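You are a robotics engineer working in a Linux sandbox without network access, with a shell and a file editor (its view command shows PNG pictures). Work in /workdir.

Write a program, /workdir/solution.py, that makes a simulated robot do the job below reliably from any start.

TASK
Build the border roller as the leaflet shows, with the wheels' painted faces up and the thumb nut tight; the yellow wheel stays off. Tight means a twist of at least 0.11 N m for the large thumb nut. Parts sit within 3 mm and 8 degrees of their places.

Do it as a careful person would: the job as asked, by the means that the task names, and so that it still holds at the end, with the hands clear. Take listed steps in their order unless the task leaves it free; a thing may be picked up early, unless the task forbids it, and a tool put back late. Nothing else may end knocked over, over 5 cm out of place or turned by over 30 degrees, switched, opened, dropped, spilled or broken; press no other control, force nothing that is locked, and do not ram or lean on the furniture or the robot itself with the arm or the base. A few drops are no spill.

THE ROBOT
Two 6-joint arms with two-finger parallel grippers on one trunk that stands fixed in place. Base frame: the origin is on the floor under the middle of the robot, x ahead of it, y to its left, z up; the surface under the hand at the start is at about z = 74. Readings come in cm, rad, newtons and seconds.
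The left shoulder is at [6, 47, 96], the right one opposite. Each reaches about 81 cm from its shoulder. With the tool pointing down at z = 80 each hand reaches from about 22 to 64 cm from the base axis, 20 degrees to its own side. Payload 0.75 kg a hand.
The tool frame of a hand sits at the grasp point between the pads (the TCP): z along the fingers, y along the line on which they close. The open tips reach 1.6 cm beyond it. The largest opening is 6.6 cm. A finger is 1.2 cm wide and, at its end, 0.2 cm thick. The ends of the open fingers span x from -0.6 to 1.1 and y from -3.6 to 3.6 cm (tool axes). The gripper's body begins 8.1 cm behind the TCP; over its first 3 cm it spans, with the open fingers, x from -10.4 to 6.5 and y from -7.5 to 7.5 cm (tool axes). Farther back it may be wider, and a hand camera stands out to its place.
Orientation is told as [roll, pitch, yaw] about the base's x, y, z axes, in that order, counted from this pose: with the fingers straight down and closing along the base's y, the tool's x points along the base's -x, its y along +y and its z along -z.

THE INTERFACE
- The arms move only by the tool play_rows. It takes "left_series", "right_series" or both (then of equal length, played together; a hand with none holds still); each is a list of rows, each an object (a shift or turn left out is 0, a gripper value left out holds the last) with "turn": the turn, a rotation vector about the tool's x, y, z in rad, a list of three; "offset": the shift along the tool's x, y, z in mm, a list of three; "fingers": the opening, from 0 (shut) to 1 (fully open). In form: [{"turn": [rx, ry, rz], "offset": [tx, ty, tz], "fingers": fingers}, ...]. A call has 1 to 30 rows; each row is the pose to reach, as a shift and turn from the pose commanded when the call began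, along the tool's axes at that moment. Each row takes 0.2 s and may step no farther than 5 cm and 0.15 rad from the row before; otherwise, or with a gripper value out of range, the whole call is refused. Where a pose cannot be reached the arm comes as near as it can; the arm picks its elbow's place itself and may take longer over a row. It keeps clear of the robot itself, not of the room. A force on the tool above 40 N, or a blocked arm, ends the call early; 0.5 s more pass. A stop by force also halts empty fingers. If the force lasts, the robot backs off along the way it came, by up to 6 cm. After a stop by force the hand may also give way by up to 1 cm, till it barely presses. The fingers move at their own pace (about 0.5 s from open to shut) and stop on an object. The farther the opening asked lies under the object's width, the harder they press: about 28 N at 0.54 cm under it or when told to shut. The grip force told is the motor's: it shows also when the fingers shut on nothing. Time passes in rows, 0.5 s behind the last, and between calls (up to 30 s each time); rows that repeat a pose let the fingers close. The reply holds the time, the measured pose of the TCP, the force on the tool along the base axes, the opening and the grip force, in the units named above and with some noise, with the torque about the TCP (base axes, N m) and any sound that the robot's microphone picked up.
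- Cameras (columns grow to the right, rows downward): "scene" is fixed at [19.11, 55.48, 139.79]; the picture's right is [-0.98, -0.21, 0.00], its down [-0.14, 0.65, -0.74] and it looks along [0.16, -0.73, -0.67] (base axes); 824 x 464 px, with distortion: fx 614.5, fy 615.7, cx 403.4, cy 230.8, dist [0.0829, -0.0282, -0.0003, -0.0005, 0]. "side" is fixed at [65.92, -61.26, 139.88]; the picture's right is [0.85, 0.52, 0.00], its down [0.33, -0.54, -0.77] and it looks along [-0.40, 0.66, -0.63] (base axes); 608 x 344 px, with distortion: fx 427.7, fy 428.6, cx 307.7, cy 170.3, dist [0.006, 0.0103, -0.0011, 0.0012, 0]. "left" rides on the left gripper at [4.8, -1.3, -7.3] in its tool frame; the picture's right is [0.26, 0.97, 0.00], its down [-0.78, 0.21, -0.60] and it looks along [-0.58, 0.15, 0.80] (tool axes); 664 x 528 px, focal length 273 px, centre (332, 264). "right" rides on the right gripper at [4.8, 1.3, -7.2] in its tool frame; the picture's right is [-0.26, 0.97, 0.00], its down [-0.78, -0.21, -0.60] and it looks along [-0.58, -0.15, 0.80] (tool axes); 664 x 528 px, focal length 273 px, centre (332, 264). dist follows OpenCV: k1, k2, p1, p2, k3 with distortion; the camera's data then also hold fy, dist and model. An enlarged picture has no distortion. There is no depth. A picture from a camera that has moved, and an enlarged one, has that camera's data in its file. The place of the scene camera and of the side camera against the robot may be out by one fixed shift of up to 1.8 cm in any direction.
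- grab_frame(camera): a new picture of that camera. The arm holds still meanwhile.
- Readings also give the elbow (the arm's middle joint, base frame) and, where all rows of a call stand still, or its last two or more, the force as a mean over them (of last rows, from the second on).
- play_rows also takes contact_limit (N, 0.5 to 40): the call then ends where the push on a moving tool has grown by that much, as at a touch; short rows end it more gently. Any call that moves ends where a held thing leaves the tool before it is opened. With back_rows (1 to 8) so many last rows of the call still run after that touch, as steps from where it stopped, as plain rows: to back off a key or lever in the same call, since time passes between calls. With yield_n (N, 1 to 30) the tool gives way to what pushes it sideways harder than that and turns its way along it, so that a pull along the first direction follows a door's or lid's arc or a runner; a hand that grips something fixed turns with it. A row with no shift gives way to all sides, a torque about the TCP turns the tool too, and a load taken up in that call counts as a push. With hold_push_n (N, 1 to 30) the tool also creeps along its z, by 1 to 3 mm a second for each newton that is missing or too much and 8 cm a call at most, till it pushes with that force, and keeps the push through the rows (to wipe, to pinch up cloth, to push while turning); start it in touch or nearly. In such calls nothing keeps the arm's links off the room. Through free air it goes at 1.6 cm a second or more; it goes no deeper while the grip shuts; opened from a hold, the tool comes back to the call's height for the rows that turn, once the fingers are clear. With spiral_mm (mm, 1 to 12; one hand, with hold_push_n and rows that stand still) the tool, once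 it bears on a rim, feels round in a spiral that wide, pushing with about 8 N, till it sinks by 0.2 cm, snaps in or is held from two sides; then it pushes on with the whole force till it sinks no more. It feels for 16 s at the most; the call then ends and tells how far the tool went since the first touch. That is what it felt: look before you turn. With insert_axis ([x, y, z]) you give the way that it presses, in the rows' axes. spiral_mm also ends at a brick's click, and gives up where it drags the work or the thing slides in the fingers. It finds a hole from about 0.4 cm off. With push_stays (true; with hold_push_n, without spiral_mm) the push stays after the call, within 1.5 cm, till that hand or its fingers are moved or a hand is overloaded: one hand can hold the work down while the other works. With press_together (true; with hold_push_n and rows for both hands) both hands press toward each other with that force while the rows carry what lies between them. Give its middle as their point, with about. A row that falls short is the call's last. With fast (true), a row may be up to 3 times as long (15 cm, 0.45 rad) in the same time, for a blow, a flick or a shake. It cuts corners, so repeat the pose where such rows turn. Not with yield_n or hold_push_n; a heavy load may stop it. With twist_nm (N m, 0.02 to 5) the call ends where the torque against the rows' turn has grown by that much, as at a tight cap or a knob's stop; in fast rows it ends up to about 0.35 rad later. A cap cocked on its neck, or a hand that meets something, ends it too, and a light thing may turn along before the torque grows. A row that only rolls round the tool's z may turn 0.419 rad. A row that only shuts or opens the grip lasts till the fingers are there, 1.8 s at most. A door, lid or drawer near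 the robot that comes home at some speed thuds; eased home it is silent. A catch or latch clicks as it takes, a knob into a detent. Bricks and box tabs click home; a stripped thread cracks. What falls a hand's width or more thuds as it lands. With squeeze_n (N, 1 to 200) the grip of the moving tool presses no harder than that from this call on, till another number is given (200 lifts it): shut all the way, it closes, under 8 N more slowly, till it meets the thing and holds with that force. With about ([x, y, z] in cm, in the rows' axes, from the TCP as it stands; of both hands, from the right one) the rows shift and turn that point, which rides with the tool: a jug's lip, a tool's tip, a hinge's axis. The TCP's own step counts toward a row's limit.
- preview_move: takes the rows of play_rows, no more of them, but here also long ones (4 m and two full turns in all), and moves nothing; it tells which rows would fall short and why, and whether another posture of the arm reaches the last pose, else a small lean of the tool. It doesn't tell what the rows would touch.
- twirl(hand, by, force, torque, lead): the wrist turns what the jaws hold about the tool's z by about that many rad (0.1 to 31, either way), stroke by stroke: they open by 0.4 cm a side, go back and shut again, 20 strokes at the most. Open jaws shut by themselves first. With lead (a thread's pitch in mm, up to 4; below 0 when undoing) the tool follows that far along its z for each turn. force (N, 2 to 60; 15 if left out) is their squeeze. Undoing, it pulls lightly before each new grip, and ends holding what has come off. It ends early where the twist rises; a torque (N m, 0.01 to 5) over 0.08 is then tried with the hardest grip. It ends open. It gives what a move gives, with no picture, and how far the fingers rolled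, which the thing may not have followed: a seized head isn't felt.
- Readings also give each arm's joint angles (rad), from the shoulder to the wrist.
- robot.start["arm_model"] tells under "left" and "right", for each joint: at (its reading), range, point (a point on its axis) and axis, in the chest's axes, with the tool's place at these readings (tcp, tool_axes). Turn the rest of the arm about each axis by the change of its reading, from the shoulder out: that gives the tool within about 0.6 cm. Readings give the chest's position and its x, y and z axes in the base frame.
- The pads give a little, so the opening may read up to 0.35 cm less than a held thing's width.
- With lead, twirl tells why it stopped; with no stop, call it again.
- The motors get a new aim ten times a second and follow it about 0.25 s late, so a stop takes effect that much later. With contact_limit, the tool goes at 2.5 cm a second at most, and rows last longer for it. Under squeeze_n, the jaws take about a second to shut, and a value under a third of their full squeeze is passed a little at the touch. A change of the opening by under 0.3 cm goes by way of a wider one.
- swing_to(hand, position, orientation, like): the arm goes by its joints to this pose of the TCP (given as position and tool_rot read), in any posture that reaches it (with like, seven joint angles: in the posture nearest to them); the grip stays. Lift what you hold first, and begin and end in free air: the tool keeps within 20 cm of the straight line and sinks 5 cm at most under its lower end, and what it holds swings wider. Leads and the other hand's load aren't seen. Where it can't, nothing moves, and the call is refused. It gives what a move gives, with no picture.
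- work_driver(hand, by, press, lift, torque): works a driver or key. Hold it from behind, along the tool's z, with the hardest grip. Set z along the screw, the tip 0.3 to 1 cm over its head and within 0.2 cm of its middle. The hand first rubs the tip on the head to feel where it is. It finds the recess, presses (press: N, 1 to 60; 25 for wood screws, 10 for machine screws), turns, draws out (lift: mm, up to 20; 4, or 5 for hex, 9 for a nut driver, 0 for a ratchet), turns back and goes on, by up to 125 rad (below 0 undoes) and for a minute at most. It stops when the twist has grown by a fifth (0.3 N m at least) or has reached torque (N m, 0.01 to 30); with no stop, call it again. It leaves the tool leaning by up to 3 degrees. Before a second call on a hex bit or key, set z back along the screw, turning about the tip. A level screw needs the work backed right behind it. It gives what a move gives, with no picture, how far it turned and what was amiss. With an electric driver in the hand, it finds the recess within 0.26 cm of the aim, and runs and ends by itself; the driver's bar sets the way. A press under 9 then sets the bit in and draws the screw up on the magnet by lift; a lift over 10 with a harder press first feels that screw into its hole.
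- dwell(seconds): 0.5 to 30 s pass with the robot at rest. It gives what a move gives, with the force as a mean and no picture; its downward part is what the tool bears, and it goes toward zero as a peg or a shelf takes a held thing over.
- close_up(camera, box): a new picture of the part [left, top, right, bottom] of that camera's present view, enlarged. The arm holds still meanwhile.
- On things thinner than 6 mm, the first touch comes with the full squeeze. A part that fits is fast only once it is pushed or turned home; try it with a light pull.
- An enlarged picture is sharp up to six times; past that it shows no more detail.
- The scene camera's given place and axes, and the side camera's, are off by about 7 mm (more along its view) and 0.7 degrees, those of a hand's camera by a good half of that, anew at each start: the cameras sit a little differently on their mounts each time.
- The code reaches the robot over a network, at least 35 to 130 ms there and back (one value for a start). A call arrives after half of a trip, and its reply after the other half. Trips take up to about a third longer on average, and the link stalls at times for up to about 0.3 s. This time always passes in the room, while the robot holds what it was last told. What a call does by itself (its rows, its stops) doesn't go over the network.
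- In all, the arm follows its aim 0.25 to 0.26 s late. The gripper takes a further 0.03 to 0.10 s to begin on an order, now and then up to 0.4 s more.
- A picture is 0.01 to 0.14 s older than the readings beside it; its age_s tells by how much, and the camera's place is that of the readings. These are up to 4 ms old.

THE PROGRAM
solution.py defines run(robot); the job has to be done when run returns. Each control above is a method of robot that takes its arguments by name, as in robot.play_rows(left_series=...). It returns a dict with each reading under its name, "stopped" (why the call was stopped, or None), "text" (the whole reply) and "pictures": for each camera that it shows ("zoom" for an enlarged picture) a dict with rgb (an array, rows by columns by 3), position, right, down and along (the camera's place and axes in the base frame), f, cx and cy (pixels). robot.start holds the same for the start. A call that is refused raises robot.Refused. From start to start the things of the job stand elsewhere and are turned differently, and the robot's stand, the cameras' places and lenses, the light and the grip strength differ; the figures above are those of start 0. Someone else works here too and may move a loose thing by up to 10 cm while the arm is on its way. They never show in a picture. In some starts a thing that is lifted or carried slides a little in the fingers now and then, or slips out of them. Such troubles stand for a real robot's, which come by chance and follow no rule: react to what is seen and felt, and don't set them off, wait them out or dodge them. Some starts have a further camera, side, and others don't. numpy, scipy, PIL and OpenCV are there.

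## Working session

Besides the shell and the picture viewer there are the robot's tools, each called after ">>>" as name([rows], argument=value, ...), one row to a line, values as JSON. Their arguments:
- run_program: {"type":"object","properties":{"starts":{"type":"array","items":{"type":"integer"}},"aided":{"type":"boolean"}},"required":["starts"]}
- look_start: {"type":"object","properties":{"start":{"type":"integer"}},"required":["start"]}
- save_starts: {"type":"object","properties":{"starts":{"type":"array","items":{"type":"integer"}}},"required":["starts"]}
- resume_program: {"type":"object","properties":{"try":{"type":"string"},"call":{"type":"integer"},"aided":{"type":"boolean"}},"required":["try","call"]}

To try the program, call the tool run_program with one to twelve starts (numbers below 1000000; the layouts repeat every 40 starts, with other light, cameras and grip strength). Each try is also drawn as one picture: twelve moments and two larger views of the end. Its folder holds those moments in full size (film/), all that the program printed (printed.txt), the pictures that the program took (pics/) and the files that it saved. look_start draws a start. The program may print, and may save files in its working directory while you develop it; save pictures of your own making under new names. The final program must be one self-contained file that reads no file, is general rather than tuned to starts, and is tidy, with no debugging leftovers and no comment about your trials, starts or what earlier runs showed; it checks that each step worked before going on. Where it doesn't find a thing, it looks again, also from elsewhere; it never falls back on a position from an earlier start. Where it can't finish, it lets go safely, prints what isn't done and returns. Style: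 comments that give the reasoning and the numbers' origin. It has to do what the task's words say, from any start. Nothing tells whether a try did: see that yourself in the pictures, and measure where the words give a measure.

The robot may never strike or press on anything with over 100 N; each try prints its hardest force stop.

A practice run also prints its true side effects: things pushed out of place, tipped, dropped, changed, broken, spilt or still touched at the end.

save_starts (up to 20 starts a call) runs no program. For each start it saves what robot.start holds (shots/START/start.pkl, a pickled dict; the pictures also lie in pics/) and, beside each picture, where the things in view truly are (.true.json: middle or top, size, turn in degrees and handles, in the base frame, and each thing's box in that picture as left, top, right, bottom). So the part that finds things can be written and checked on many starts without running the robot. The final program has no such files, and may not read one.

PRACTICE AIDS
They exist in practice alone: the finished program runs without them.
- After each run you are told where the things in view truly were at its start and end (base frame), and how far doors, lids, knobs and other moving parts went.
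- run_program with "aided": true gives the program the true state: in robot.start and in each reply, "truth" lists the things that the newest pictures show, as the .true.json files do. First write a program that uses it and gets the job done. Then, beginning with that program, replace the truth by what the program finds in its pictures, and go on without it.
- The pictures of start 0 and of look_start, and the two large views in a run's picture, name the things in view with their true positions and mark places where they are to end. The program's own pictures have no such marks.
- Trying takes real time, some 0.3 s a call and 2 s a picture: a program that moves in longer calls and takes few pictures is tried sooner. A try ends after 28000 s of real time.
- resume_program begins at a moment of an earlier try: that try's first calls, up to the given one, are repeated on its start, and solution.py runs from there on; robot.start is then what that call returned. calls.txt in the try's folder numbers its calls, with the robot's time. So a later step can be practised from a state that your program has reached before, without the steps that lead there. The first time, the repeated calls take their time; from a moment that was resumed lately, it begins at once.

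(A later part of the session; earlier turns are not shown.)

```bash
cd /workdir; cat src/b_see.py; cat src/c_find.py
```

```text
# ---------------------------------------------------------------- seeing

# A round thing is known by its rims: radius, depth under the top face, and the arc that shows.
# An arc is a range of the cosine between the rim's outward normal and the way to the camera.
# The sizes were measured in enlarged pictures.
Shape = namedtuple("Shape", "radius height rims")
ALL, NEAR, FAR = (-1, 1), (0.4, 1), (-1, -0.4)
WHEEL = Shape(2.6, 1.6, [(0.435, 0, ALL), (1.1, 0, ALL), (2.2, 0, ALL)])
SPACER = Shape(1.0, 0.8, [(0.44, 0, ALL), (0.96, 0, FAR), (0.98, 0.8, NEAR), (0.44, 0.7, (-1, -0.8))])
NUT = Shape(1.25, 1.4, [(0.34, 0, ALL), (1.15, 0, ALL)])
HEAD = Shape(1.9, 1.8, [(1.7, 0, ALL), (1.88, 0.15, (-1, 0.2))])
AXLE = Shape(0.4, 10.3, [(0.2, 0, ALL), (0.3, 0.1, (-1, 0.3))])

# Hues as (log red/green, log blue/green) against the grey mat, measured likewise.
PAINTS = {"blue": (-0.34, 0.52), "green": (-0.43, -0.64), "red": (0.9, -0.14), "yellow": (0.13, -1.0)}
GREY, HUB, BRASS, BROWN, BOARD = (0, 0), (0.17, -0.29), (0.2, -0.85), (0.29, -0.13), (0.3, -0.55)

SHAPES = {"spacer": SPACER, "nut": NUT, "handle": AXLE, **dict.fromkeys(PAINTS, WHEEL)}


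def hue_distance(colour, wanted):
    hue = np.log(colour[..., ::2] + 0.02) - np.log(colour[..., 1:2] + 0.02)
    return np.linalg.norm(hue - wanted, axis=-1)


def edge_field(image, blur):
    """Each pixel's edge as (cos, sin) of twice its normal's angle, so that light-to-dark and
    dark-to-light count alike. The length nears 1 where a colour steps by far more than 10 %."""
    smooth = np.log(cv2.GaussianBlur(image, (0, 0), blur) + 0.08)
    down, right = np.gradient(smooth * 2.5 * blur, axis=(0, 1))
    size = np.sqrt((right ** 2 + down ** 2).sum(2)) + 1e-6
    field = np.dstack([(right ** 2 - down ** 2).sum(2), 2 * (right * down).sum(2)])
    return (field / (size * (size + 0.1))[..., None]).astype(np.float32)


class View:
    """A picture of a hand camera, taken at the arm's last reading. Colours count against
    the mat's, which takes out each camera's cast and brightness."""

    def __init__(self, picture, arm):
        self.arm, self.q, self.raw = arm, arm.q, picture["rgb"]
        self.f, self.middle = picture["f"], np.array([picture["cx"], picture["cy"]])
        self.update()

    def update(self):
        self.c, self.R = self.arm.camera_pose(self.q)
        rgb = (self.raw / self.arm.mat_colour).astype(np.float32)
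        # An overexposed channel is taken to be as bright as the brightest.
        self.rgb = np.where(self.raw >= 248, rgb.max(2, keepdims=True), rgb)

    def project(self, points, pose=None):
        c, R = pose or (self.c, self.R)
        local = (points - c) @ R
        return self.middle + self.f * local[..., :2] / np.maximum(local[..., 2:], 1e-3)

    def sample(self, points, image=None, corner=0):
        """The colours at a 2-d array of points; black outside the picture."""
        pixels = (self.project(points) - corner).astype(np.float32)
        return cv2.remap(self.rgb if image is None else image, pixels, None, cv2.INTER_LINEAR)

    def colour(self, centre, radius):
        """The median colour on a level circle."""
        turns = np.linspace(0, 2 * np.pi, 48, endpoint=False)
        return np.median(self.sample(centre + radius * heading(turns)[None])[0], axis=0)

    def kind_at(self, shape, centre):
        """What the colours on the top face make of a thing whose rims fit there."""
        face = self.colour(centre, 0.75)
        if shape is SPACER:
            return "spacer" if hue_distance(face, GREY) < 0.25 else None
        if shape is NUT:
            # Seen from straight above the brass glints, and outshines the mat.
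            return "nut" if hue_distance(face, BRASS) < 0.55 or face.mean() > 1.15 else None
        # The wooden hub tells a wheel from the leaflet's prints, whose hubs are olive.
        paint = self.colour(centre, 1.65)
        kind = min(PAINTS, key=lambda name: hue_distance(paint, PAINTS[name]))
        return kind if hue_distance(face, HUB) < 0.35 and hue_distance(paint, PAINTS[kind]) < 0.5 else None

    def fit(self, shape, centre, reach, rise=0.0, tilt=0.0, axis=UP):
        """Lays the shape's rims on the picture's edges, within `reach` to the side of `centre`
        (the middle of the top face), `rise` along the axis and `tilt` of the axis.
        Returns the centre, the axis and the match, 0 to 1."""
        toward = self.c - centre
        side = np.cross(axis, toward + 1e-3)
        side /= np.linalg.norm(side)
        frame = np.array([np.cross(side, axis), side, axis])
        # Rising along the line of sight leaves the thing's place in the picture alone.
        shifts = np.array([frame[0], side, toward / (toward @ axis)])
        ring = heading(np.linspace(0, 2 * np.pi, 40, endpoint=False))
        arcs = [(r, depth, ring[(ring[:, 0] >= lo) & (ring[:, 0] <= hi)]) for r, depth, (lo, hi) in shape.rims]
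        points = np.vstack([r * arc - depth * UP for r, depth, arc in arcs])
        tangents = np.vstack([np.cross(UP, arc) for _, _, arc in arcs]) @ frame
        run = self.project(centre + points @ frame + 0.01 * tangents) - self.project(centre + points @ frame)
        angle = 2 * np.arctan2(run[:, 0], -run[:, 1])
        normals = np.stack([np.cos(angle), np.sin(angle)], -1)

        bounds = self.project(centre + (1.5 * reach + 1.3 * shape.radius + rise) * ring @ frame)
        corner = np.clip(bounds.min(0) - 8, 0, None).astype(int)
        end = np.clip(bounds.max(0) + 8, 0, 1e4).astype(int)
        crop = self.rgb[corner[1]:end[1], corner[0]:end[0]]
        if min(crop.shape[:2]) < 10:
            return centre, axis, 0.0
        scale = self.f / np.linalg.norm(toward)

        def match(poses, field):
            turned = (points + np.cross(poses[:, None, 3:], points)) @ frame
            edges = self.sample(centre + poses[:, None, :3] @ shifts + turned, field, corner)
            return (edges * normals).sum(2).mean(1)

        # Cross-entropy search: draw poses, keep the best, draw again from their spread.
        random = np.random.default_rng(0)
        limit = np.array([reach, reach, rise, tilt, tilt, 0])
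        coarse = max(0.03 * max(rim[0] for rim in shape.rims) + 0.012 * reach, 0.8 / scale)
        field = edge_field(crop, coarse * scale)
        draws = int(min(8000, (300 + 4 * (reach / coarse) ** 2) * (1 + 8 * rise)))
        poses = random.uniform(-1, 1, (draws, 6)) * limit * [1, 1, 0.8, 0.3, 0.3, 0]
        poses = poses[np.argsort(-match(poses, field))[:1]]
        spread = np.diag(np.minimum(limit, [1.5 * coarse, 1.5 * coarse, 0.2, 0.08, 0.08, 0]) ** 2)
        for step in range(16 if rise else 8):
            if step == 5:
                field = edge_field(crop, max(0.8, 0.012 * scale))
            poses = np.clip(random.multivariate_normal(poses.mean(0), spread, 300 if rise else 100), -limit, limit)
            scores = match(poses, field)
            poses = poses[np.argsort(-scores)[:len(poses) // 10]]
            spread = 0.2 * spread + 1.6 * np.cov(poses.T)
        best = poses.mean(0)
        return centre + best[:3] @ shifts, rot(best[3:] @ frame) @ axis, float(scores.max())


# ---------------------------------------------------------------- finding the things

# The table is searched on this grid, which spans what the two arms reach.
CELL = 0.2
GRID = np.stack(np.meshgrid(np.arange(12, 72, CELL), np.arange(-42, 42, CELL), [TABLE], indexing="ij"), -1)[:, :, 0]

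# The handle's half width along its length, from the axle.
HANDLE_LENGTH = 17.8
HANDLE_OUTLINE = [(2.2, 0.95), (4.5, 0.95), (11, 1.45), (16.4, 1.35), (17.4, 1.0), (HANDLE_LENGTH, 0)]

Sighting = namedtuple("Sighting", "thing view pixel")


class Thing:
    """A part that stands on the table. p is the middle of its top face, for the handle the
    axle's tip; `way` is the heading from the axle along the handle."""

    def __init__(self, kind, p, way=0.0):
        self.kind, self.shape, self.way = kind, SHAPES[kind], way
        self.p = at(p, self.shape.height)
        self.girth = self.shape.radius    # for the handle, of the axle with what is on it


def band(image, inner, outer):
    """The mean of a grid image over a ring round each cell."""
    steps = np.arange(-int(outer / CELL), int(outer / CELL) + 1) * CELL
    distance = np.hypot(*np.meshgrid(steps, steps))
    kernel = ((distance >= inner) & (distance <= outer)).astype(np.float32)
    return cv2.filter2D(image.astype(np.float32), -1, kernel / kernel.sum())


def peaks(score, least):
    """The grid points of a score's peaks, the best first."""
    cells = np.argwhere((score == ndimage.maximum_filter(score, 11)) & (score > least))
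    found = []
    for cell in sorted(map(tuple, cells), key=lambda cell: -score[cell]):
        if all(flat_distance(GRID[cell], other) > 2 for other in found):
            found.append(GRID[cell])
    return found


def learn_camera(arm, views):
    """The mat fills most of the table, so its colour is the median of what is not dark.
    What is dark from every pose is the arm's own fingers."""
    colours = np.vstack([view.sample(GRID[100:215:3, 125:295:3], view.raw).reshape(-1, 3) for view in views])
    light = colours.mean(1)
    arm.mat_colour = np.median(colours[light > 0.5 * np.percentile(light, 80)], axis=0)
    lightest = np.max([view.raw.mean(2) for view in views], axis=0) / arm.mat_colour.mean()
    arm.clear = cv2.erode((lightest > 0.55).astype(np.float32), np.ones((9, 9)))


def find_wheels(views):
    """Sightings of the wheels. An uncalibrated arm sees a thing up to 6 cm off its place,
    but there is one wheel of each colour, so the colour tells which sightings go together."""
    seen = {kind: [] for kind in PAINTS}
    for view in views:
        top = view.sample(GRID + WHEEL.height * UP)
        for kind, paint in PAINTS.items():
            painted = hue_distance(top, paint) < 0.4
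            for point in peaks(band(painted, 1.3, 2.1) - band(painted, 0, 0.9), 0.6)[:3]:
                centre, _, match = view.fit(WHEEL, point + WHEEL.height * UP, 0.4)
                if match > 0.5 and view.kind_at(WHEEL, centre) == kind:
                    seen[kind].append((view, centre))
    sightings = []
    for kind, found in seen.items():
        groups = [[(view, b) for view, b in found if flat_distance(a, b) < 7] for _, a in found]
        group = max(groups, key=len, default=[])
        if group:
            wheel = Thing(kind, np.median([centre for _, centre in group], axis=0))
            sightings += [Sighting(wheel, view, view.project(centre)) for view, centre in group]
    return sightings


def calibrate(arms, sightings):
    """Finds each arm's errors and the things' places together, so that the sightings of a
    thing from all poses of both arms agree. Returns the sightings that do."""
    things = list(dict.fromkeys(s.thing for s in sightings))
    # What the task tells of the errors: 2 to 6 degrees in all, and a camera some
    # millimetres and under a degree off its mount. The places are hardly held at all.
    spread = np.r_[np.radians([2, 1.5, 1.5, 3, 2, 3]), [0.5] * 3, np.radians([0.4] * 3)]
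    spread = np.r_[spread, spread, [20] * 2 * len(things)]
    expected = np.concatenate([np.zeros(24)] + [thing.p[:2] for thing in things])

    def misses(x):
        """In units of 0.3 pixels of the whole picture, the scatter of a fit."""
        errors = dict(zip(arms, x[:24].reshape(2, 12)))
        points = {thing: np.r_[xy, thing.p[2]] for thing, xy in zip(things, x[24:].reshape(-1, 2))}
        poses = {view: view.arm.camera_pose(view.q, errors[view.arm]) for view in {s.view for s in sightings}}
        return np.array([(s.view.project(points[s.thing], poses[s.view]) - s.pixel)
                         * s.view.arm.picture["f"] / s.view.f / 0.3 for s in sightings])

    def residuals(x, softness):
        miss = misses(x)
        miss /= (1 + (miss ** 2).sum(1, keepdims=True) / softness ** 2) ** 0.25
        return np.r_[miss.ravel(), (x - expected) / spread]

    x = np.r_[arms[0].errors, arms[1].errors, expected[24:]]
    for softness, cut in ((10, 30), (3, 6), (3, 6)):
        x = least_squares(residuals, x, args=(softness,), x_scale="jac", max_nfev=15).x
        sightings = [s for s, miss in zip(sightings, misses(x)) if np.linalg.norm(miss) < cut]
        if len(sightings) < 10:
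            raise Trouble("the parts are not seen well enough to calibrate the arms")
    for arm, errors in zip(arms, x[:24].reshape(2, 12)):
        arm.errors = errors
    for thing, xy in zip(things, x[24:].reshape(-1, 2)):
        thing.p = at(xy, thing.shape.height)
    calibrate.rms = misses(x).std() * .3 #DEV
    return sightings


def plan_view(views):
    """The table from above: the median of all views at the height of the low parts. Tall
    things and prints on the slanting leaflet lie elsewhere in each view, and fade."""
    level = GRID + 0.7 * UP
    stack = np.array([view.sample(level) for view in views])
    shown = np.array([view.sample(level, view.arm.clear) > 0.99 for view in views])
    stack[~shown] = np.inf
    middle = (shown.sum(0) // 2)[None, :, :, None]
    return np.nan_to_num(np.take_along_axis(np.sort(stack, axis=0), middle, 0)[0], posinf=0)


def is_ground(colour):
    """Grey mat or the wooden table beside it."""
    return ((hue_distance(colour, GREY) < 0.17) | (hue_distance(colour, BOARD) < 0.2)) & (colour.mean(-1) > 0.45)


def find_small_parts(views, plan):
    """Sightings of spacers and nut: spots darker or yellower than the ground round them,
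    whose rims fit in most views that show them."""
    ground = cv2.medianBlur(np.clip(150 * plan, 1, 255).astype(np.uint8), 25) / 150
    share = plan / ground
    spots = {"spacer": share.mean(2) < 0.75, "nut": share[..., 2] < 0.75 * share[..., 1]}
    sightings = []
    for kind, spot in spots.items():
        shape = SHAPES[kind]
        for point in peaks(band(spot, 0, shape.radius) - band(spot, 1.8, 2.4), 0.45)[:20]:
            around = point + 1.5 * heading(np.arange(6.0))[None]
            near = [view for view in views if view.sample(around, view.arm.clear).min() > 0.99
                    and flat_distance(view.c, point) < 1.5 * (view.c[2] - TABLE)]
            fits = [(view, *view.fit(shape, at(point, shape.height), 0.8)) for view in near]
            fits = [(view, centre) for view, centre, _, match in fits
                    if match > 0.55 and view.kind_at(shape, centre) == kind
                    and is_ground(view.colour(at(centre, 0.7), 2.0))]
            if fits and len(fits) >= len(near) / 2:
                thing = Thing(kind, np.median([centre for _, centre in fits], axis=0))
                sightings += [Sighting(thing, view, view.project(centre)) for view, centre in fits]
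    return sightings


def find_handle(plan):
    """The handle's outline, tried at all headings: brown inside, ground outside. The head
    counts by being anything but mat, since wheels may cover it."""
    brown = ((hue_distance(plan, BROWN) < 0.19) & (plan.mean(2) < 0.9)).astype(np.float32)
    ground = is_ground(plan) * (1 - brown)
    head = band((hue_distance(plan, GREY) > 0.15) | (plan.mean(2) < 0.5), 1.2, 1.9)
    steps = np.arange(-100, 101) * CELL
    x, y = np.meshgrid(steps, steps, indexing="ij")
    best = (0.0, None)
    for way in np.radians(np.arange(-180, 180, 3)):
        along, across = x * np.cos(way) + y * np.sin(way), np.abs(y * np.cos(way) - x * np.sin(way))
        outside = np.where(along < HANDLE_LENGTH, across - np.interp(along, *zip(*HANDLE_OUTLINE)),
                           np.hypot(along - HANDLE_LENGTH, across))
        inner, outer = (along > 2.8) & (outside < 0), (along > 2.8) & (outside > 0.2) & (outside < 1.2)
        score = (cv2.filter2D(brown, -1, inner / inner.sum(), borderType=cv2.BORDER_CONSTANT)
                 * cv2.filter2D(ground, -1, outer / outer.sum(), borderType=cv2.BORDER_CONSTANT) * (1 + head) / 2)
        cell = np.unravel_index(score.argmax(), score.shape)
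        if score[cell] > best[0]:
            best = (score[cell], Thing("handle", GRID[cell], way))
    find_handle.score = best[0] #DEV
    return best[1] if best[0] > 0.5 else None
```

```bash
cd /workdir; cat src/d_plan.py; cat src/e_job.py; cat dev/run1.py; cat dev/build.sh; cat dev/off.py; cat dev/t13.py
```

```text
# ---------------------------------------------------------------- room to move

REACH = 59.3            # shoulder to wrist; the arm is straight at 60.6
EASY_REACH = 55.5       # beyond this the elbow grows hard to set finely
TRAVEL_HEIGHT = 13.5    # of the fingertips: over the axle (10.3) and the globe segments (10.9)
PLATFORM = 17.5         # the front edge of the robot's platform, 9.3 above the table
YAWS = np.radians(np.arange(-180, 180, 15))
LEANS = np.radians([0, 10, 15, 20, 25, 30, 35, 40, -10, -20, -28])

# The underside of the gripper's body, from the task's figures, then the hand camera and the wrist.
BODY = np.array([(x, y, -8.1) for x in np.linspace(-10.4, 6.5, 8) for y in np.linspace(-7.5, 7.5, 7)
                 if x > -6 or abs(y) < 3]
                + [(x, y, -6.6) for x in (3.5, 6.3) for y in (-2.8, 0, 2.8)]
                + [(x, 0, -13) for x in (-10.4, 6.5)]
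                + [(x, y, -19) for x, y in ((5, 0), (-5, 0), (0, 5), (0, -5))])


def finger_points(opening):
    """The outer edges of the fingers, which widen from their tips to the body."""
    return np.array([(x * (0.8 + 0.15 * back), y * (opening / 2 + 0.3 + 0.38 * back), FINGER_TIP - back)
                     for back in (0, 1.6, 3.5, 5.5, 7.5) for x in (-1, 1) for y in (-1, 1)])


def jaw_opening(shape):
    """0.8 cm of air on each side of the thing, as far as the jaws go."""
    return min(OPENING, 2 * shape.radius + 1.6)


def grip_offset(shape, R):
    """From the middle of a thing's top face to the TCP that grips it with these tool axes.
    The tips' lowest corner stays clear of what the thing stands on; the axle is gripped on
    its plain shank."""
    sine, cosine = np.abs(R[..., 2, 0]), -R[..., 2, 2]
    tips = (6.0 if shape is AXLE else 0.15 if shape is SPACER else 0.3) + 0.6 * sine
    crossing = tips + (0.35 if shape is SPACER else 0.6)    # where the tool's axis meets the thing's
    along = (crossing - tips) / cosine - FINGER_TIP
    return (crossing - shape.height)[..., None] * UP + along[..., None] * R[..., 2]


class Room:
    """What stands round the work, as far as the hands can meet it."""

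    def __init__(self, plan, things):
        x, y = GRID[:, 0, 0], GRID[0, :, 1]
        places = np.vstack([self.outline(thing) for thing in things])
        # The leaflet's white foot is not surely told from the mat, so it is taken to begin
        # right behind the farthest thing. The drying board is the wood to the right.
        self.leaflet = places[:, 0].max() + 4
        wood = (hue_distance(plan, BOARD) < 0.3).sum(0) * CELL > 15
        right_end = places[:, 1].min()
        self.board = min(right_end - 3, 1 + max(y[wood & (y < right_end)], default=right_end))
        mat = (hue_distance(plan, GREY) < 0.15) & (plan.mean(2) > 0.6)
        self.left = y[mat[(x > places[:, 0].min()) & (x < self.leaflet)].mean(0) > 0.6].max()
        self.near = max(PLATFORM, x[mat[:, (y > self.board) & (y < self.left)].mean(1) > 0.6].min())

    @staticmethod
    def outline(thing):
        """The middle of a round part, or points along the handle."""
        steps = np.linspace(0, HANDLE_LENGTH - 1.5, 9) if thing.kind == "handle" else np.zeros(1)
        return thing.p + steps[:, None] * heading(thing.way)

    def clearance(self, points, things):
        """How far points are from things and surroundings, the table aside. Leaflet and globe
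        segments lean away by 36 and 13 degrees."""
        x, y, height = points[..., 0], points[..., 1], points[..., 2] - TABLE
        gaps = [(self.leaflet - x) * 0.81 + height * 0.59,
                np.maximum(y - self.board + 0.23 * height, height - 11.5),
                np.maximum(x - PLATFORM, height - 9.3)]
        for thing in things:
            away = np.linalg.norm(points[..., None, :2] - self.outline(thing)[:, :2], axis=-1)
            if thing.kind == "handle":
                gaps += [np.maximum(away.min(-1) - HEAD.radius, height - HEAD.height),
                         np.maximum(away[..., 0] - thing.girth, height - AXLE.height)]
            else:
                gaps.append(np.maximum(away[..., 0] - thing.shape.radius, height - thing.shape.height))
        return np.min(gaps, axis=0)

    def free(self, points, things):
        """How far points on the table are from the things and from the mat's edge."""
        x, y = points[..., 0], points[..., 1]
        gaps = [x - self.near, self.leaflet - x, y - self.board, self.left - y]
        for thing in things:
            radius = max(HEAD.radius, thing.girth) if thing.kind == "handle" else thing.shape.radius
            gaps.append(np.linalg.norm(points[..., None, :2] - self.outline(thing)[:, :2], axis=-1).min(-1) - radius)
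        return np.min(gaps, axis=0)

    def cost(self, arm, p, R, opening, things):
        """How awkward poses are: a stretched arm, a rolled wrist, little room for the hand.
        It includes rising from there to the travel height; impossible poses cost 1000 or more."""
        wrist = p - WRIST * R[..., 2] - arm.shoulder
        raised = wrist + (TABLE + TRAVEL_HEIGHT + FINGER_TIP - p[..., 2:]) * UP
        stretch = np.maximum(np.linalg.norm(wrist, axis=-1), np.linalg.norm(raised, axis=-1))
        roll = np.abs(arm.roll(p, R))
        body = p[..., None, :] + BODY @ np.swapaxes(R, -1, -2)
        body_gap = np.minimum(self.clearance(body, things), body[..., 2] - TABLE + 0.5).min(-1)
        finger_gap = self.clearance(p[..., None, :] + finger_points(opening) @ np.swapaxes(R, -1, -2), things).min(-1)
        return (np.maximum(stretch - EASY_REACH, 0) ** 2 + 0.3 * roll ** 2
                + 2 * np.maximum(2.5 - body_gap, 0) ** 2 + 10 * np.maximum(1.0 - finger_gap, 0) ** 2
                + 1000 * ((stretch > REACH) | (roll > 2.85) | (body_gap < 0.3) | (finger_gap < -0.2)))

    def grips(self, arm, shape, tops, things):
        """The cost of gripping a shape whose top is at `tops`, by lean and yaw."""
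        R = ATTITUDES
        return self.cost(arm, tops[..., None, None, :] + grip_offset(shape, R), R, jaw_opening(shape), things)


ATTITUDES = np.array([[attitude(yaw, lean) for yaw in YAWS] for lean in LEANS])


# ---------------------------------------------------------------- the job

ORDER = ["spacer", "blue", "spacer", "green", "spacer", "red", "nut"]    # from the leaflet

# Survey poses of the left hand (x, y, height above the table, yaw, lean), mirrored for the
# right. Together they see all that the arms reach, and they differ enough in every joint to
# tell the joint offsets apart.
SURVEY = [(32, 20, 30, 0.0, -0.35), (46, 22, 28, 0.0, -0.3), (42, 12, 21, 1.6, -0.15),
          (36, 3, 20, -0.3, 0.15), (28, 20, 20, -1.0, 0.0), (46, 12, 20, -2.0, -0.2),
          (44, 8, 19, -3.0, -0.35), (30, 22, 22, -2.8, -0.2)]
PARK = (27, 30, 32)

HOLD_AT = 14.5          # how far from the axle the second hand holds the handle
HOLD_LEANS = np.radians([20, 28, 36])
LEAN_COST = (np.degrees(LEANS) / 10) ** 2
RELAY_COST = 8.0        # of setting a part down on the way, in the units of Room.cost


def cheapest(costs):
    return np.unravel_index(np.argmin(costs), costs.shape)


def view_offset(arm):
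    """Where the axle's tip lies in the tool's frame when the camera looks straight down on
    it: well clear of a wheel in the fingers, and 2.5 cm beyond their tips."""
    return np.array([4.3, -1.2 * arm.sign, FINGER_TIP + 2.5])


class Job:
    def __init__(self, robot):
        self.robot = robot
        self.arms = [Arm(robot, "left"), Arm(robot, "right")]
        self.busy = list(self.arms)     # the arms that are not parked
        self.parts, self.handle, self.room = [], None, None
        self.built = 0                  # how much of ORDER is on the axle
        self.sightings = []

    def others(self, *without):
        return [thing for thing in self.parts + [self.handle] if thing not in without]

    def other_arm(self, arm):
        return self.arms[arm is self.arms[0]]

    def stack_height(self, count):
        return HEAD.height + sum(SHAPES[kind].height for kind in ORDER[:count])

    # ---- getting about

    def rise(self, arm):
        lack = TABLE + TRAVEL_HEIGHT + FINGER_TIP - arm.p[2]
        if lack > 1:
            arm.move(arm.p + lack * UP)

    def park(self, arm):
        self.rise(arm)
        p = at((PARK[0], arm.sign * PARK[1]), PARK[2])
        arm.travel(p, attitude(arm.outward(p)))
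        self.busy.remove(arm)

    def go_over(self, arm, p, R, opening=None, alone=True):
        """Brings the hand over p at the travel height, or to p if that is higher."""
        if alone and self.other_arm(arm) in self.busy:
            self.park(self.other_arm(arm))
        if arm not in self.busy:
            self.busy.append(arm)
        self.rise(arm)
        arm.travel(at(p, max(p[2] - TABLE, TRAVEL_HEIGHT + FINGER_TIP)), R, opening)

    # ---- looking

    def survey(self, attempt=0):
        """Looks the table over with both hands, calibrates them and finds all things."""
        views = []
        for arm in self.arms:
            for x, y, height, yaw, lean in SURVEY:
                p = at((x - 2 * attempt, arm.sign * (y + 3 * attempt)), height + 2 * attempt)
                self.go_over(arm, p, attitude(arm.sign * (yaw + 0.2 * attempt), lean), OPENING)
                views.append(arm.look())
            if arm.clear is None:
                learn_camera(arm, views[-len(SURVEY):])
        pickle.dump((self.robot.start, [(v.arm.side, v.q, dict(rgb=v.raw, f=v.f, cx=v.middle[0], cy=v.middle[1])) for v in views]), open("survey.pkl", "wb")) #DEV
        seen = []
        for find in (find_wheels, lambda views: find_small_parts(views, plan_view(views))):
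            for view in views:
                view.update()
            new = find(views)
            self.sightings = calibrate(self.arms, self.sightings + new)
            seen += [s for s in new if any(s is kept for kept in self.sightings)]
        for view in views:
            view.update()
        plan = plan_view(views)
        self.handle = find_handle(plan)
        self.parts = list(dict.fromkeys(s.thing for s in seen))
        self.room = self.room or Room(plan, self.others())
        say("survey", [(t.kind, t.p[:2].round(1).tolist()) for t in self.others()], np.degrees(self.handle.way), find_handle.score, calibrate.rms, vars(self.room)) #DEV
        for a in self.arms: say("  errors", a.errors[:6] * 57.3, a.errors[6:9] * 10, a.errors[9:] * 57.3) #DEV

    def find_part(self, arm, part, reach):
        """Looks whether the part is still within `reach` of its place, and notes where."""
        view = arm.look(part.p, part.shape.radius + reach + 0.5)
        centre, _, match = view.fit(part.shape, part.p, reach)
        say("  find", part.kind, 10 * (centre - part.p), round(match, 2), view.kind_at(part.shape, centre)) #DEV
        if match < 0.45 or view.kind_at(part.shape, centre) != part.kind:
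            raise Setback(f"the {part.kind} part is not where it was")
        part.p = centre

    def find_axle(self, arm, R, opening=None, alone=True):
        """Looks down the axle: finds the top of the stack, and from there the tip."""
        handle = self.handle
        p = handle.p - R @ view_offset(arm)
        self.go_over(arm, p + UP, R, opening, alone)
        arm.move(p, R)
        top = SHAPES[ORDER[self.built - 1]] if self.built else HEAD
        view = arm.look(handle.p, 2.2)
        face, _, face_match = view.fit(top._replace(rims=top.rims[1:]), at(handle.p, self.stack_height(self.built)), 1.5)
        tip, _, tip_match = view.fit(AXLE, at(face, AXLE.height), 0.3)
        say("  axle", 10 * (face - handle.p)[:2], round(face_match, 2), 10 * (tip - handle.p)[:2], round(tip_match, 2)) #DEV
        if face_match < 0.3 or tip_match < 0.3:
            raise Setback("the axle with its stack is not where it was")
        handle.p = tip

    def find_in_hand(self, arm, shape, expected):
        """The middle of the held part's top face and its axis, in the tool's frame."""
        centre, axis = arm.p + arm.R @ expected[0], arm.R @ expected[1]
        view = arm.look(centre, shape.radius + 0.9)
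        centre, axis, match = view.fit(shape, centre, 0.7, 0.6, 0.3, axis)
        found = arm.R.T @ (centre - arm.p), arm.R.T @ axis
        say("  in hand", 10 * (found[0] - expected[0]), 57.3 * (found[1] - expected[1]), round(match, 2), "at", found[0], "w", arm.width) #DEV
        if match < 0.5:
            raise Setback("the part is not in the fingers")
        return found

    # ---- handling

    def pick(self, arm, thing, R):
        """Grips the thing. Returns its top's middle and its axis in the tool's frame."""
        say("PICK", thing.kind, thing.p, arm.side, np.degrees(np.arctan2(-R[0, 1], R[1, 1])).round(), np.degrees(np.arcsin(-R[2, 0])).round()) #DEV
        shape, offset = thing.shape, grip_offset(thing.shape, R)
        if thing is self.handle:
            self.find_axle(arm, R, jaw_opening(shape))
            arm.move(thing.p + offset + 6 * UP, R)
        else:
            self.go_over(arm, thing.p + offset, R, jaw_opening(shape))
            self.find_part(arm, thing, 2.0)
            arm.move(thing.p + offset + 3.5 * UP, R)
            self.find_part(arm, thing, 0.8)
        for height in (1.8, 0.7, 0.0):
            arm.move(thing.p + offset + height * UP, R)
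        hold = arm.R.T @ (thing.p - arm.p), arm.R.T @ UP
        arm.jaws(0)
        if abs(arm.width - 2 * shape.radius + 0.15) > 0.45:
            raise Setback(f"the fingers did not close on the {thing.kind} part")
        return hold

    def upright(self, hold, R):
        """The tool axes nearest to R with which the held part stands upright."""
        return rot(np.cross(R @ hold[1], UP)) @ R

    def bring(self, arm, hold, top, R, **options):
        """Moves the held thing's top to that point. Returns how far it is off."""
        arm.move(top - R @ hold[0], R, **options)
        return arm.p + arm.R @ hold[0] - top

    def let_go(self, arm, shape):
        arm.jaws(jaw_opening(shape))
        self.rise(arm)

    def thread(self, arm, part, hold, R):
        """Lowers a ring over the axle's tip and slides it down to the stack."""
        say("THREAD", part.kind, np.degrees(np.arctan2(-R[0, 1], R[1, 1])).round()) #DEV
        shape = part.shape
        self.find_axle(arm, self.upright(hold, R))
        hold = self.find_in_hand(arm, shape, hold)
        R = self.upright(hold, R)
        entry = self.handle.p + shape.height * UP
        for height in (2.2, 1.3, 0.8, 0.4):
            self.bring(arm, hold, entry + height * UP, R)
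        seat = at(entry, self.stack_height(self.built + 1))
        for depth in (0.4, 1.2, 2.0):
            if entry[2] - depth > seat[2]:
                miss = self.bring(arm, hold, entry - depth * UP, R, pace=0.5, learn=False)
        arm.look() #DEV
        miss = self.bring(arm, hold, seat + 0.1 * UP, R, pace=1.5, learn=False)
        arm.look() #DEV
        self.let_go(arm, shape)
        self.parts.remove(part)
        self.built += 1
        self.handle.girth = max(self.handle.girth, shape.radius)
        self.find_axle(arm, R)

    def put(self, arm, thing, hold, spot, R, way=0.0):
        """Sets the held thing down with its middle at the spot."""
        say("PUT", thing.kind, spot[:2], np.degrees(np.arctan2(-R[0, 1], R[1, 1])).round()) #DEV
        R = self.upright(hold, R)
        top = at(spot, thing.shape.height)
        self.go_over(arm, top - R @ hold[0], R)
        for height in (2.5, 0.8, -0.1):
            self.bring(arm, hold, top + height * UP, R, learn=height > 0)
        thing.p, thing.way = at(arm.p + arm.R @ hold[0], thing.shape.height), way
        self.let_go(arm, thing.shape)

    # ---- choosing how

    def thread_costs(self, arm, shape, things):
        """By lean and yaw: looking at the axle, and reaching the seat."""
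        R, tip = ATTITUDES, self.handle.p
        seat = at(tip, self.stack_height(self.built + 1))
        return np.maximum(self.room.cost(arm, tip - R @ view_offset(arm), R, 0, []),
                          self.room.grips(arm, shape, seat, things))

    def next_ring(self):
        """Puts the next ring on the axle, or else brings it nearer."""
        kind, options = ORDER[self.built], []
        for part in self.parts:
            if part.kind == kind:
                for arm in self.arms:
                    picks = self.room.grips(arm, part.shape, part.p, self.others(part))
                    threads = self.thread_costs(arm, part.shape, self.others(part, self.handle))
                    costs = picks.min(1) + threads.min(1) + 2 * LEAN_COST
                    lean = costs.argmin()
                    options.append((costs[lean], part, arm, ATTITUDES[lean, picks[lean].argmin()], ATTITUDES[lean, threads[lean].argmin()]))
        cost, part, arm, pick_R, thread_R = min(options, key=lambda option: option[0])
        say("cost", cost) #DEV
        hold = self.pick(arm, part, pick_R)
        self.rise(arm)
        hold = self.find_in_hand(arm, part.shape, hold)
        self.thread(arm, part, hold, thread_R)


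def run(robot):
    job = Job(robot)
    try:
        for arm in job.arms: arm.anchor()
        job.survey()
        for _ in range(6): job.next_ring()
    except (Setback, Trouble) as e:
        say("FAILED", e)
    finally:
        pickle.dump(LOG, open("log.pkl", "wb"))
#!/bin/bash
# build.sh RUNFILE : dev build
cd /workdir; cat src/a_base.py src/b_see.py src/c_find.py src/d_plan.py src/e_job.py $@ > solution.py; python3 -c "import ast;ast.parse(open('solution.py').read())"
"""offline harness: load the sources and a recorded survey"""
import sys,pickle,glob,numpy as np
sys.path.insert(0,'/workdir/dev')
from PIL import Image
from util import truth,start
np.set_printoptions(precision=2,suppress=True,linewidth=200)
def load_src(g,names):
    for n in names: exec(compile(open(f'/workdir/src/{n}.py').read(),n,'exec'),g)
class Fake:
    def __init__(s,st): s.start=st
def survey(g,s,run='009'):
    st,out=pickle.load(open(f'/workdir/runs/{run}_start{s}/survey.pkl','rb'))
    arms={h:g['Arm'](Fake(st),h) for h in('left','right')}
    views=[]
    for h,q,p in out:
        arms[h].q=q;views.append(g['View'](p,arms[h]))
    for a in arms.values(): g['learn_camera'](a,[v for v in views if v.arm is a])
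    for v in views: v.update()
    return arms,views
STARTS=[3,4,9,13,18,22,27,31,33,35,36,37]
def parts(s):
    T=truth(s%40);P={}
    for t in T:
        n=t['name'];k={'black spacer':'spacer','blue wave wheel':'blue','green tree wheel':'green','red hill wheel':'red','yellow road wheel':'yellow','large thumb nut':'nut','roller handle':'handle'}.get(n)
        if k: P.setdefault(k,[]).append(t)
    return P
def save(ims,cols,path='/workdir/dev/m.png'):
    ims=[np.clip(i,0,255).astype('u1') for i in ims]
    ims=[np.dstack([i]*3) if i.ndim==2 else i for i in ims]
    h=max(i.shape[0] for i in ims);w=max(i.shape[1] for i in ims)
    ims=[np.pad(i,((0,h-i.shape[0]),(0,w-i.shape[1]),(0,0))) for i in ims]
    while len(ims)%cols: ims.append(ims[0]*0)
    Image.fromarray(np.vstack([np.hstack(ims[i:i+cols]) for i in range(0,len(ims),cols)])).save(path)
from off import *
import time
load_src(globals(),['a_base','b_see','c_find','d_plan','e_job'])
W=pickle.load(open('worlds.pkl','rb'))
def world(s):
    plan,th,err=W[s];job=Job(Fake(start(s)));T=[Thing(*t) for t in th];job.parts=T[:-1];job.handle=T[-1];job.room=Room(plan,T);return job
if __name__=='__main__':
  for s in STARTS:
    job=world(s);print(s,{k:round(float(v),1) for k,v in vars(job.room).items()},[job.thread_costs(a,SPACER,job.parts).min(1)[:4].round() for a in job.arms])
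    for a in job.arms:
        for x,y,h,yaw,lean in SURVEY:
            for t in (0,1,2): a.joints_for(at((x - 2 * t, a.sign * (y + 3 * t)), h + 2 * t),attitude(a.sign*(yaw+.2*t),lean))
```

```bash
cd /workdir; ls runs/010_start13 runs/010_start13/pics; cat runs/010_start13/printed.txt | cut -c1-200; cat dev/mont.py
```

```text
runs/010_start13:
calls.txt
film
film.png
log.pkl
pics
printed.txt
solution.py
survey.pkl

runs/010_start13/pics:
000_left.json
000_left.png
000_right.json
000_right.png
000_scene.json
000_scene.png
000_side.json
000_side.png
006_left.json
006_left.png
008_left.json
008_left.png
011_left.json
011_left.png
013_left.json
013_left.png
016_left.json
016_left.png
018_left.json
018_left.png
021_left.json
021_left.png
023_left.json
023_left.png
027_right.json
027_right.png
029_right.json
029_right.png
032_right.json
032_right.png
034_right.json
034_right.png
037_right.json
037_right.png
039_right.json
039_right.png
042_right.json
042_right.png
044_right.json
044_right.png
048_zoom.json
048_zoom.png
050_zoom.json
050_zoom.png
058_zoom.json
058_zoom.png
061_zoom.json
061_zoom.png
062_zoom.json
062_zoom.png
072_left.json
072_left.png
074_left.json
074_left.png
080_zoom.json
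080_zoom.png
083_zoom.json
083_zoom.png
085_zoom.json
085_zoom.png
092_zoom.json
092_zoom.png
096_zoom.json
096_zoom.png
[4]      travel to [ 27. -30.  32.] err mm [-1.5 -1.4  8.6] deg [ 0.94 -1.16 -0.18] w 6.6
[6]      travel to [32. 20. 30.] err mm [0.5 0.9 2.3] deg [-0.38 -0.52  0.02] w 6.58
[8]      travel to [46. 22. 28.] err mm [ 0.7  0.7 -0.4] deg [-0.11  0.11  0.21] w 6.58
[12]      travel to [42. 12. 21.] err mm [-0.1 -0.6  2.3] deg [ 0.   -0.17 -0.03] w 6.58
[16]      travel to [36.  3. 20.] err mm [ 0.3 -0.2  0.4] deg [ 0.22 -0.07 -0.08] w 6.58
[19]      travel to [28. 20. 20.] err mm [-1.3 -3.3  5.4] deg [-0.65 -0.69  0.  ] w 6.58
[22]      travel to [46. 12. 20.] err mm [ 0.7  1.  -0.6] deg [-0.05  0.02  0.29] w 6.58
[25]      travel to [44.  8. 19.] err mm [-0.7  0.1 -6.4] deg [ 0.9   0.58 -0.57] w 6.58
[27]      travel to [30. 22. 22.] err mm [-1.7  0.9  4.7] deg [-0.6  -0.33 -0.02] w 6.58
[32]      travel to [27. 30. 32.] err mm [ 0.4 -0.2  4. ] deg [-0.75 -0.57  0.14] w 6.58
[34]      travel to [ 32. -20.  30.] err mm [0.5 1.5 3.4] deg [ 0.6  -0.63  0.3 ] w 6.6
[36]      travel to [ 46. -22.  28.] err mm [ 1.4 -2.2 -0. ] deg [ 0.22 -0.23  0.05] w 6.6
[41]      travel to [ 42. -12.  21.] err mm [-0.2 -1.4 -7.1] deg [-0.67  0.7   0.1 ] w 6.6
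[45]      travel to [36. -3. 20.] err mm [ 0.4 -0.4 -0.6] deg [ 0.02  0.31 -0.33] w 6.6
[48]      travel to [ 28. -20.  20.] err mm [-0.4 -0.2  1.3] deg [ 0.31 -0.47 -0.12] w 6.6
[51]      travel to [ 46. -12.  20.] err mm [-0.1  0.2 -0.3] deg [ 0.17 -0.23  0.06] w 6.6
[54]      travel to [44. -8. 19.] err mm [-2.  -0.1 -6.5] deg [-0.79  0.57 -0.08] w 6.6
[56]      travel to [ 30. -22.  22.] err mm [0.3 0.7 4.4] deg [ 0.66 -0.48 -0.18] w 6.6
[56] survey [('blue', [55.5, 20.0]), ('green', [28.3, -9.4]), ('red', [48.6, 2.6]), ('yellow', [50.5, -7.0]), ('spacer', [45.5, 12.9]), ('spacer', [33.6, 15.4]), ('spacer', [34.6, -20.7]), ('nut', [29
[56]   errors [ 1.2   0.22 -0.24 -3.25  0.5  -0.25] [ 5.8   0.48 -1.6 ] [ 0.15 -0.23 -0.18]
[56]   errors [ 0.29  0.05 -0.29 -0.71  0.9   2.4 ] [-1.21 -1.16  4.32] [-0.23 -0.06  0.01]
[56] cost 0.048552801280896105
[56] PICK spacer [33.59 15.43 74.8 ] left -45.0 0.0
[70]      travel to [ 27. -30.  32.] err mm [-1.09 -0.18  6.35] deg [ 0.49 -0.56  0.01] w 6.6
[72]      travel to [33.59 15.43 15.1 ] err mm [3.29 0.87 1.28] deg [-0.07 -0.41  0.29] w 3.59
[72]   find spacer [0.08 0.42 0.  ] 0.57 spacer
[74]      move to [33.6  15.47  5.25] err mm [-0.52  0.1  -0.69] deg [-0.25 -0.1  -0.28] F [2.4, -1.3, 5.6] w 3.59
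[74]   find spacer [0.02 0.4  0.  ] 0.62 spacer
[75]      move to [33.6  15.51  3.55] err mm [ 0.71 -0.41  0.29] deg [-0.22 -0.12 -0.13] F [-3.6, 4.3, 3.8] w 3.59
[76]      move to [33.6  15.51  2.45] err mm [ 0.37  0.28 -0.71] deg [ 0.02  0.06 -0.13] F [2.3, -2.4, 4.8] w 3.59
[77]      move to [33.6  15.51  1.75] err mm [-0.45 -0.3  -0.43] deg [-0.05  0.04 -0.17] F [1.9, -0.4, 4.4] w 3.59
[80]      move to [33.54 15.49 15.1 ] err mm [-3.34  0.19 -4.57] deg [0.87 0.07 0.34] F [-0.8, 1.0, -7.9] w 1.74
[80]   in hand [-0.27  0.32  0.62] [ 1.18 -0.12  0.01] 0.84 at [-0.04  0.09  0.97] w 1.74
[80] THREAD spacer -60.0
[83]      travel to [29.44  0.81 15.31] err mm [-1.13  0.36  1.12] deg [0.17 0.06 0.05] w 1.74
[84]      move to [29.44  0.81 14.31] err mm [-0.24  0.55 -0.52] deg [-0.06  0.15 -0.06] F [1.4, -2.5, 4.9] w 1.74
[84]   axle [-2.17  2.55] 0.51 [-2.29  2.65] 0.81
[84]   in hand [-0.03  0.01  0.03] [-0.2  -0.11 -0.  ] 0.85 at [-0.04  0.09  0.97] w 1.74
[86]      move to [25.89  4.24 14.27] err mm [-1.4   0.46 -4.01] deg [0.54 0.18 0.19] F [8.4, -15.1, -1.5] w 1.74
[87]      move to [25.89  4.24 13.37] err mm [-1.14 -0.39 -0.44] deg [-0.12 -0.05  0.1 ] F [1.1, -2.8, 4.5] w 1.74
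[88]      move to [25.89  4.24 12.87] err mm [-0.83  0.94 -1.13] deg [0.55 0.3  0.1 ] F [-1.9, 4.2, 2.3] w 1.74
[89]      move to [25.89  4.24 12.47] err mm [1.02 0.07 0.91] deg [ 0.35 -0.15  0.07] F [1.9, -2.5, 5.3] w 1.74
[90]      move to [25.89  4.24 11.67] err mm [0.96 0.55 0.45] deg [-0.15 -0.06 -0.14] F [0.5, -2.3, 4.8] w 1.74
[91]      move to [25.89  4.24 10.87] err mm [ 0.05 -1.1   1.04] deg [-0.26 -0.16  0.31] F [1.6, -0.8, 4.0] w 1.74
[92]      move to [25.89  4.24 10.07] err mm [ 0.25 -0.65  0.45] deg [-0.21 -0.23  0.31] F [1.1, -3.0, 4.2] w 1.74
[94]      move to [25.89  4.24  3.67] err mm [1.74 0.25 0.68] deg [-0.44 -0.18 -0.18] F [0.4, -2.6, 4.1] w 1.74
[98]      move to [26.06  4.34 15.1 ] err mm [-0.14 -0.1   0.11] deg [-0.19 -0.1   0.39] F [-0.7, 2.1, -6.8] w 3.58
[99]      travel to [29.21  1.09 15.32] err mm [ 0.23 -0.35  2.64] deg [-0.48 -0.12  0.08] w 3.58
[100]      move to [29.21  1.09 14.32] err mm [ 0.35 -0.76 -2.14] deg [-0.03  0.05 -0.28] F [2.2, -2.9, 5.8] w 3.58
[100]   axle [1.4  0.62] 0.3 [0.95 0.01] 0.83
[100] cost 2.170301094870344
[100] PICK blue [55.52 20.02 75.6 ] left -30.0 10.0
[104]      travel to [55.37 20.1  15.1 ] err mm [ 1.02 -1.04  1.38] deg [-0.   -0.55 -0.37] w 6.59
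[104]   find blue [0.51 0.03 0.  ] 0.87 blue
[106]      move to [55.42 20.11  5.48] err mm [-0.39  0.82 -2.44] deg [0.3  0.17 0.02] F [3.4, -2.3, 5.1] w 6.59
[106]   find blue [-0.4   0.53  0.  ] 0.85 blue
[107]      move to [55.38 20.16  3.78] err mm [ 0.07  0.63 -0.27] deg [0.21 0.21 0.1 ] F [3.8, -3.0, 4.7] w 6.59
[108]      move to [55.38 20.16  2.68] err mm [ 0.34  0.16 -0.01] deg [-0.06  0.04 -0.  ] F [0.9, 0.4, 3.9] w 6.59
[109]      move to [55.38 20.16  1.98] err mm [-0.33 -0.01 -0.32] deg [-0.05  0.11 -0.22] F [3.1, -1.6, 4.3] w 6.59
[112]      move to [55.35 20.17 15.1 ] err mm [-0.29 -0.88 -5.21] deg [ 0.23  0.5  -0.19] F [-1.1, 0.1, -7.8] w 5.11
[112]   in hand [-0.57  0.63  0.1 ] [ 0.05  0.21 -0.01] 0.88 at [-0.19  0.08  0.39] w 5.11
[112] THREAD blue -105.0
[116]      travel to [26.3   0.54 16.08] err mm [-1.55  1.06 -1.33] deg [0.15 0.14 0.01] w 5.11
[117]      move to [26.3   0.54 15.08] err mm [ 1.14 -0.61  2.24] deg [-0.45 -0.13 -0.21] F [0.5, -2.1, 4.8] w 5.11
[117]   axle [-4.65 -8.79] 0.15 [-2.1  -6.63] 0.02
[117] FAILED the axle with its stack is not where it was
import sys
from PIL import Image, ImageDraw
def mont(out,files,cols=2,w=None,label=True):
    ims=[Image.open(f).convert('RGB') for f in files]
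    if w: ims=[i.resize((w,int(i.height*w/i.width)),Image.LANCZOS) for i in ims]
    W=max(i.width for i in ims);H=max(i.height for i in ims)
    rows=(len(ims)+cols-1)//cols
    M=Image.new('RGB',(W*cols,H*rows))
    D=ImageDraw.Draw(M)
    for k,i in enumerate(ims):
        M.paste(i,((k%cols)*W,(k//cols)*H))
        if label: D.text(((k%cols)*W+2,(k//cols)*H+2),'/'.join(files[k].split('/')[-3:]).replace('pics/',''),fill=(255,0,255))
    M.save(out)
if __name__=='__main__':
    mont(sys.argv[1],sys.argv[4:],int(sys.argv[2]),int(sys.argv[3]) or None)
```

View /workdir/start0/pics/000_scene.png

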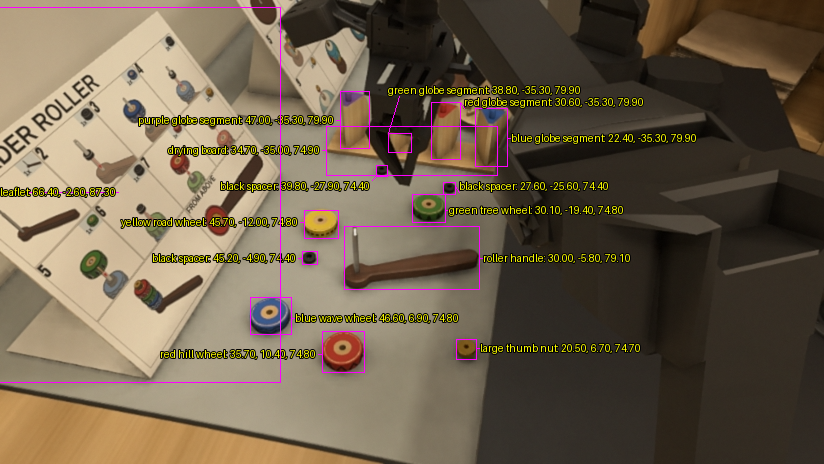

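```bash
cd /workdir; ls runs/010_start22/pics runs/010_start18/pics | grep zoom.png | tr '\n' ' '; python3 dev/mont.py dev/m.png 4 400 runs/010_start13/pics/{061,080,096}_zoom.png runs/010_start13/pics/074_left.png $(ls runs/010_start22/pics/*zoom.png | tail -n +4 | sed -n '1p;3p;7p') runs/010_start13/pics/072_left.png $(ls runs/010_start18/pics/*zoom.png | tail -n +4| sed -n '1p;3p;7p') runs/010_start13/pics/092_zoom.png
```

```text
047_zoom.png 049_zoom.png 056_zoom.png 060_zoom.png 061_zoom.png 079_zoom.png 081_zoom.png 084_zoom.png 091_zoom.png 094_zoom.png 048_zoom.png 050_zoom.png 058_zoom.png 064_zoom.png 065_zoom.png 083_zoom.png 
```

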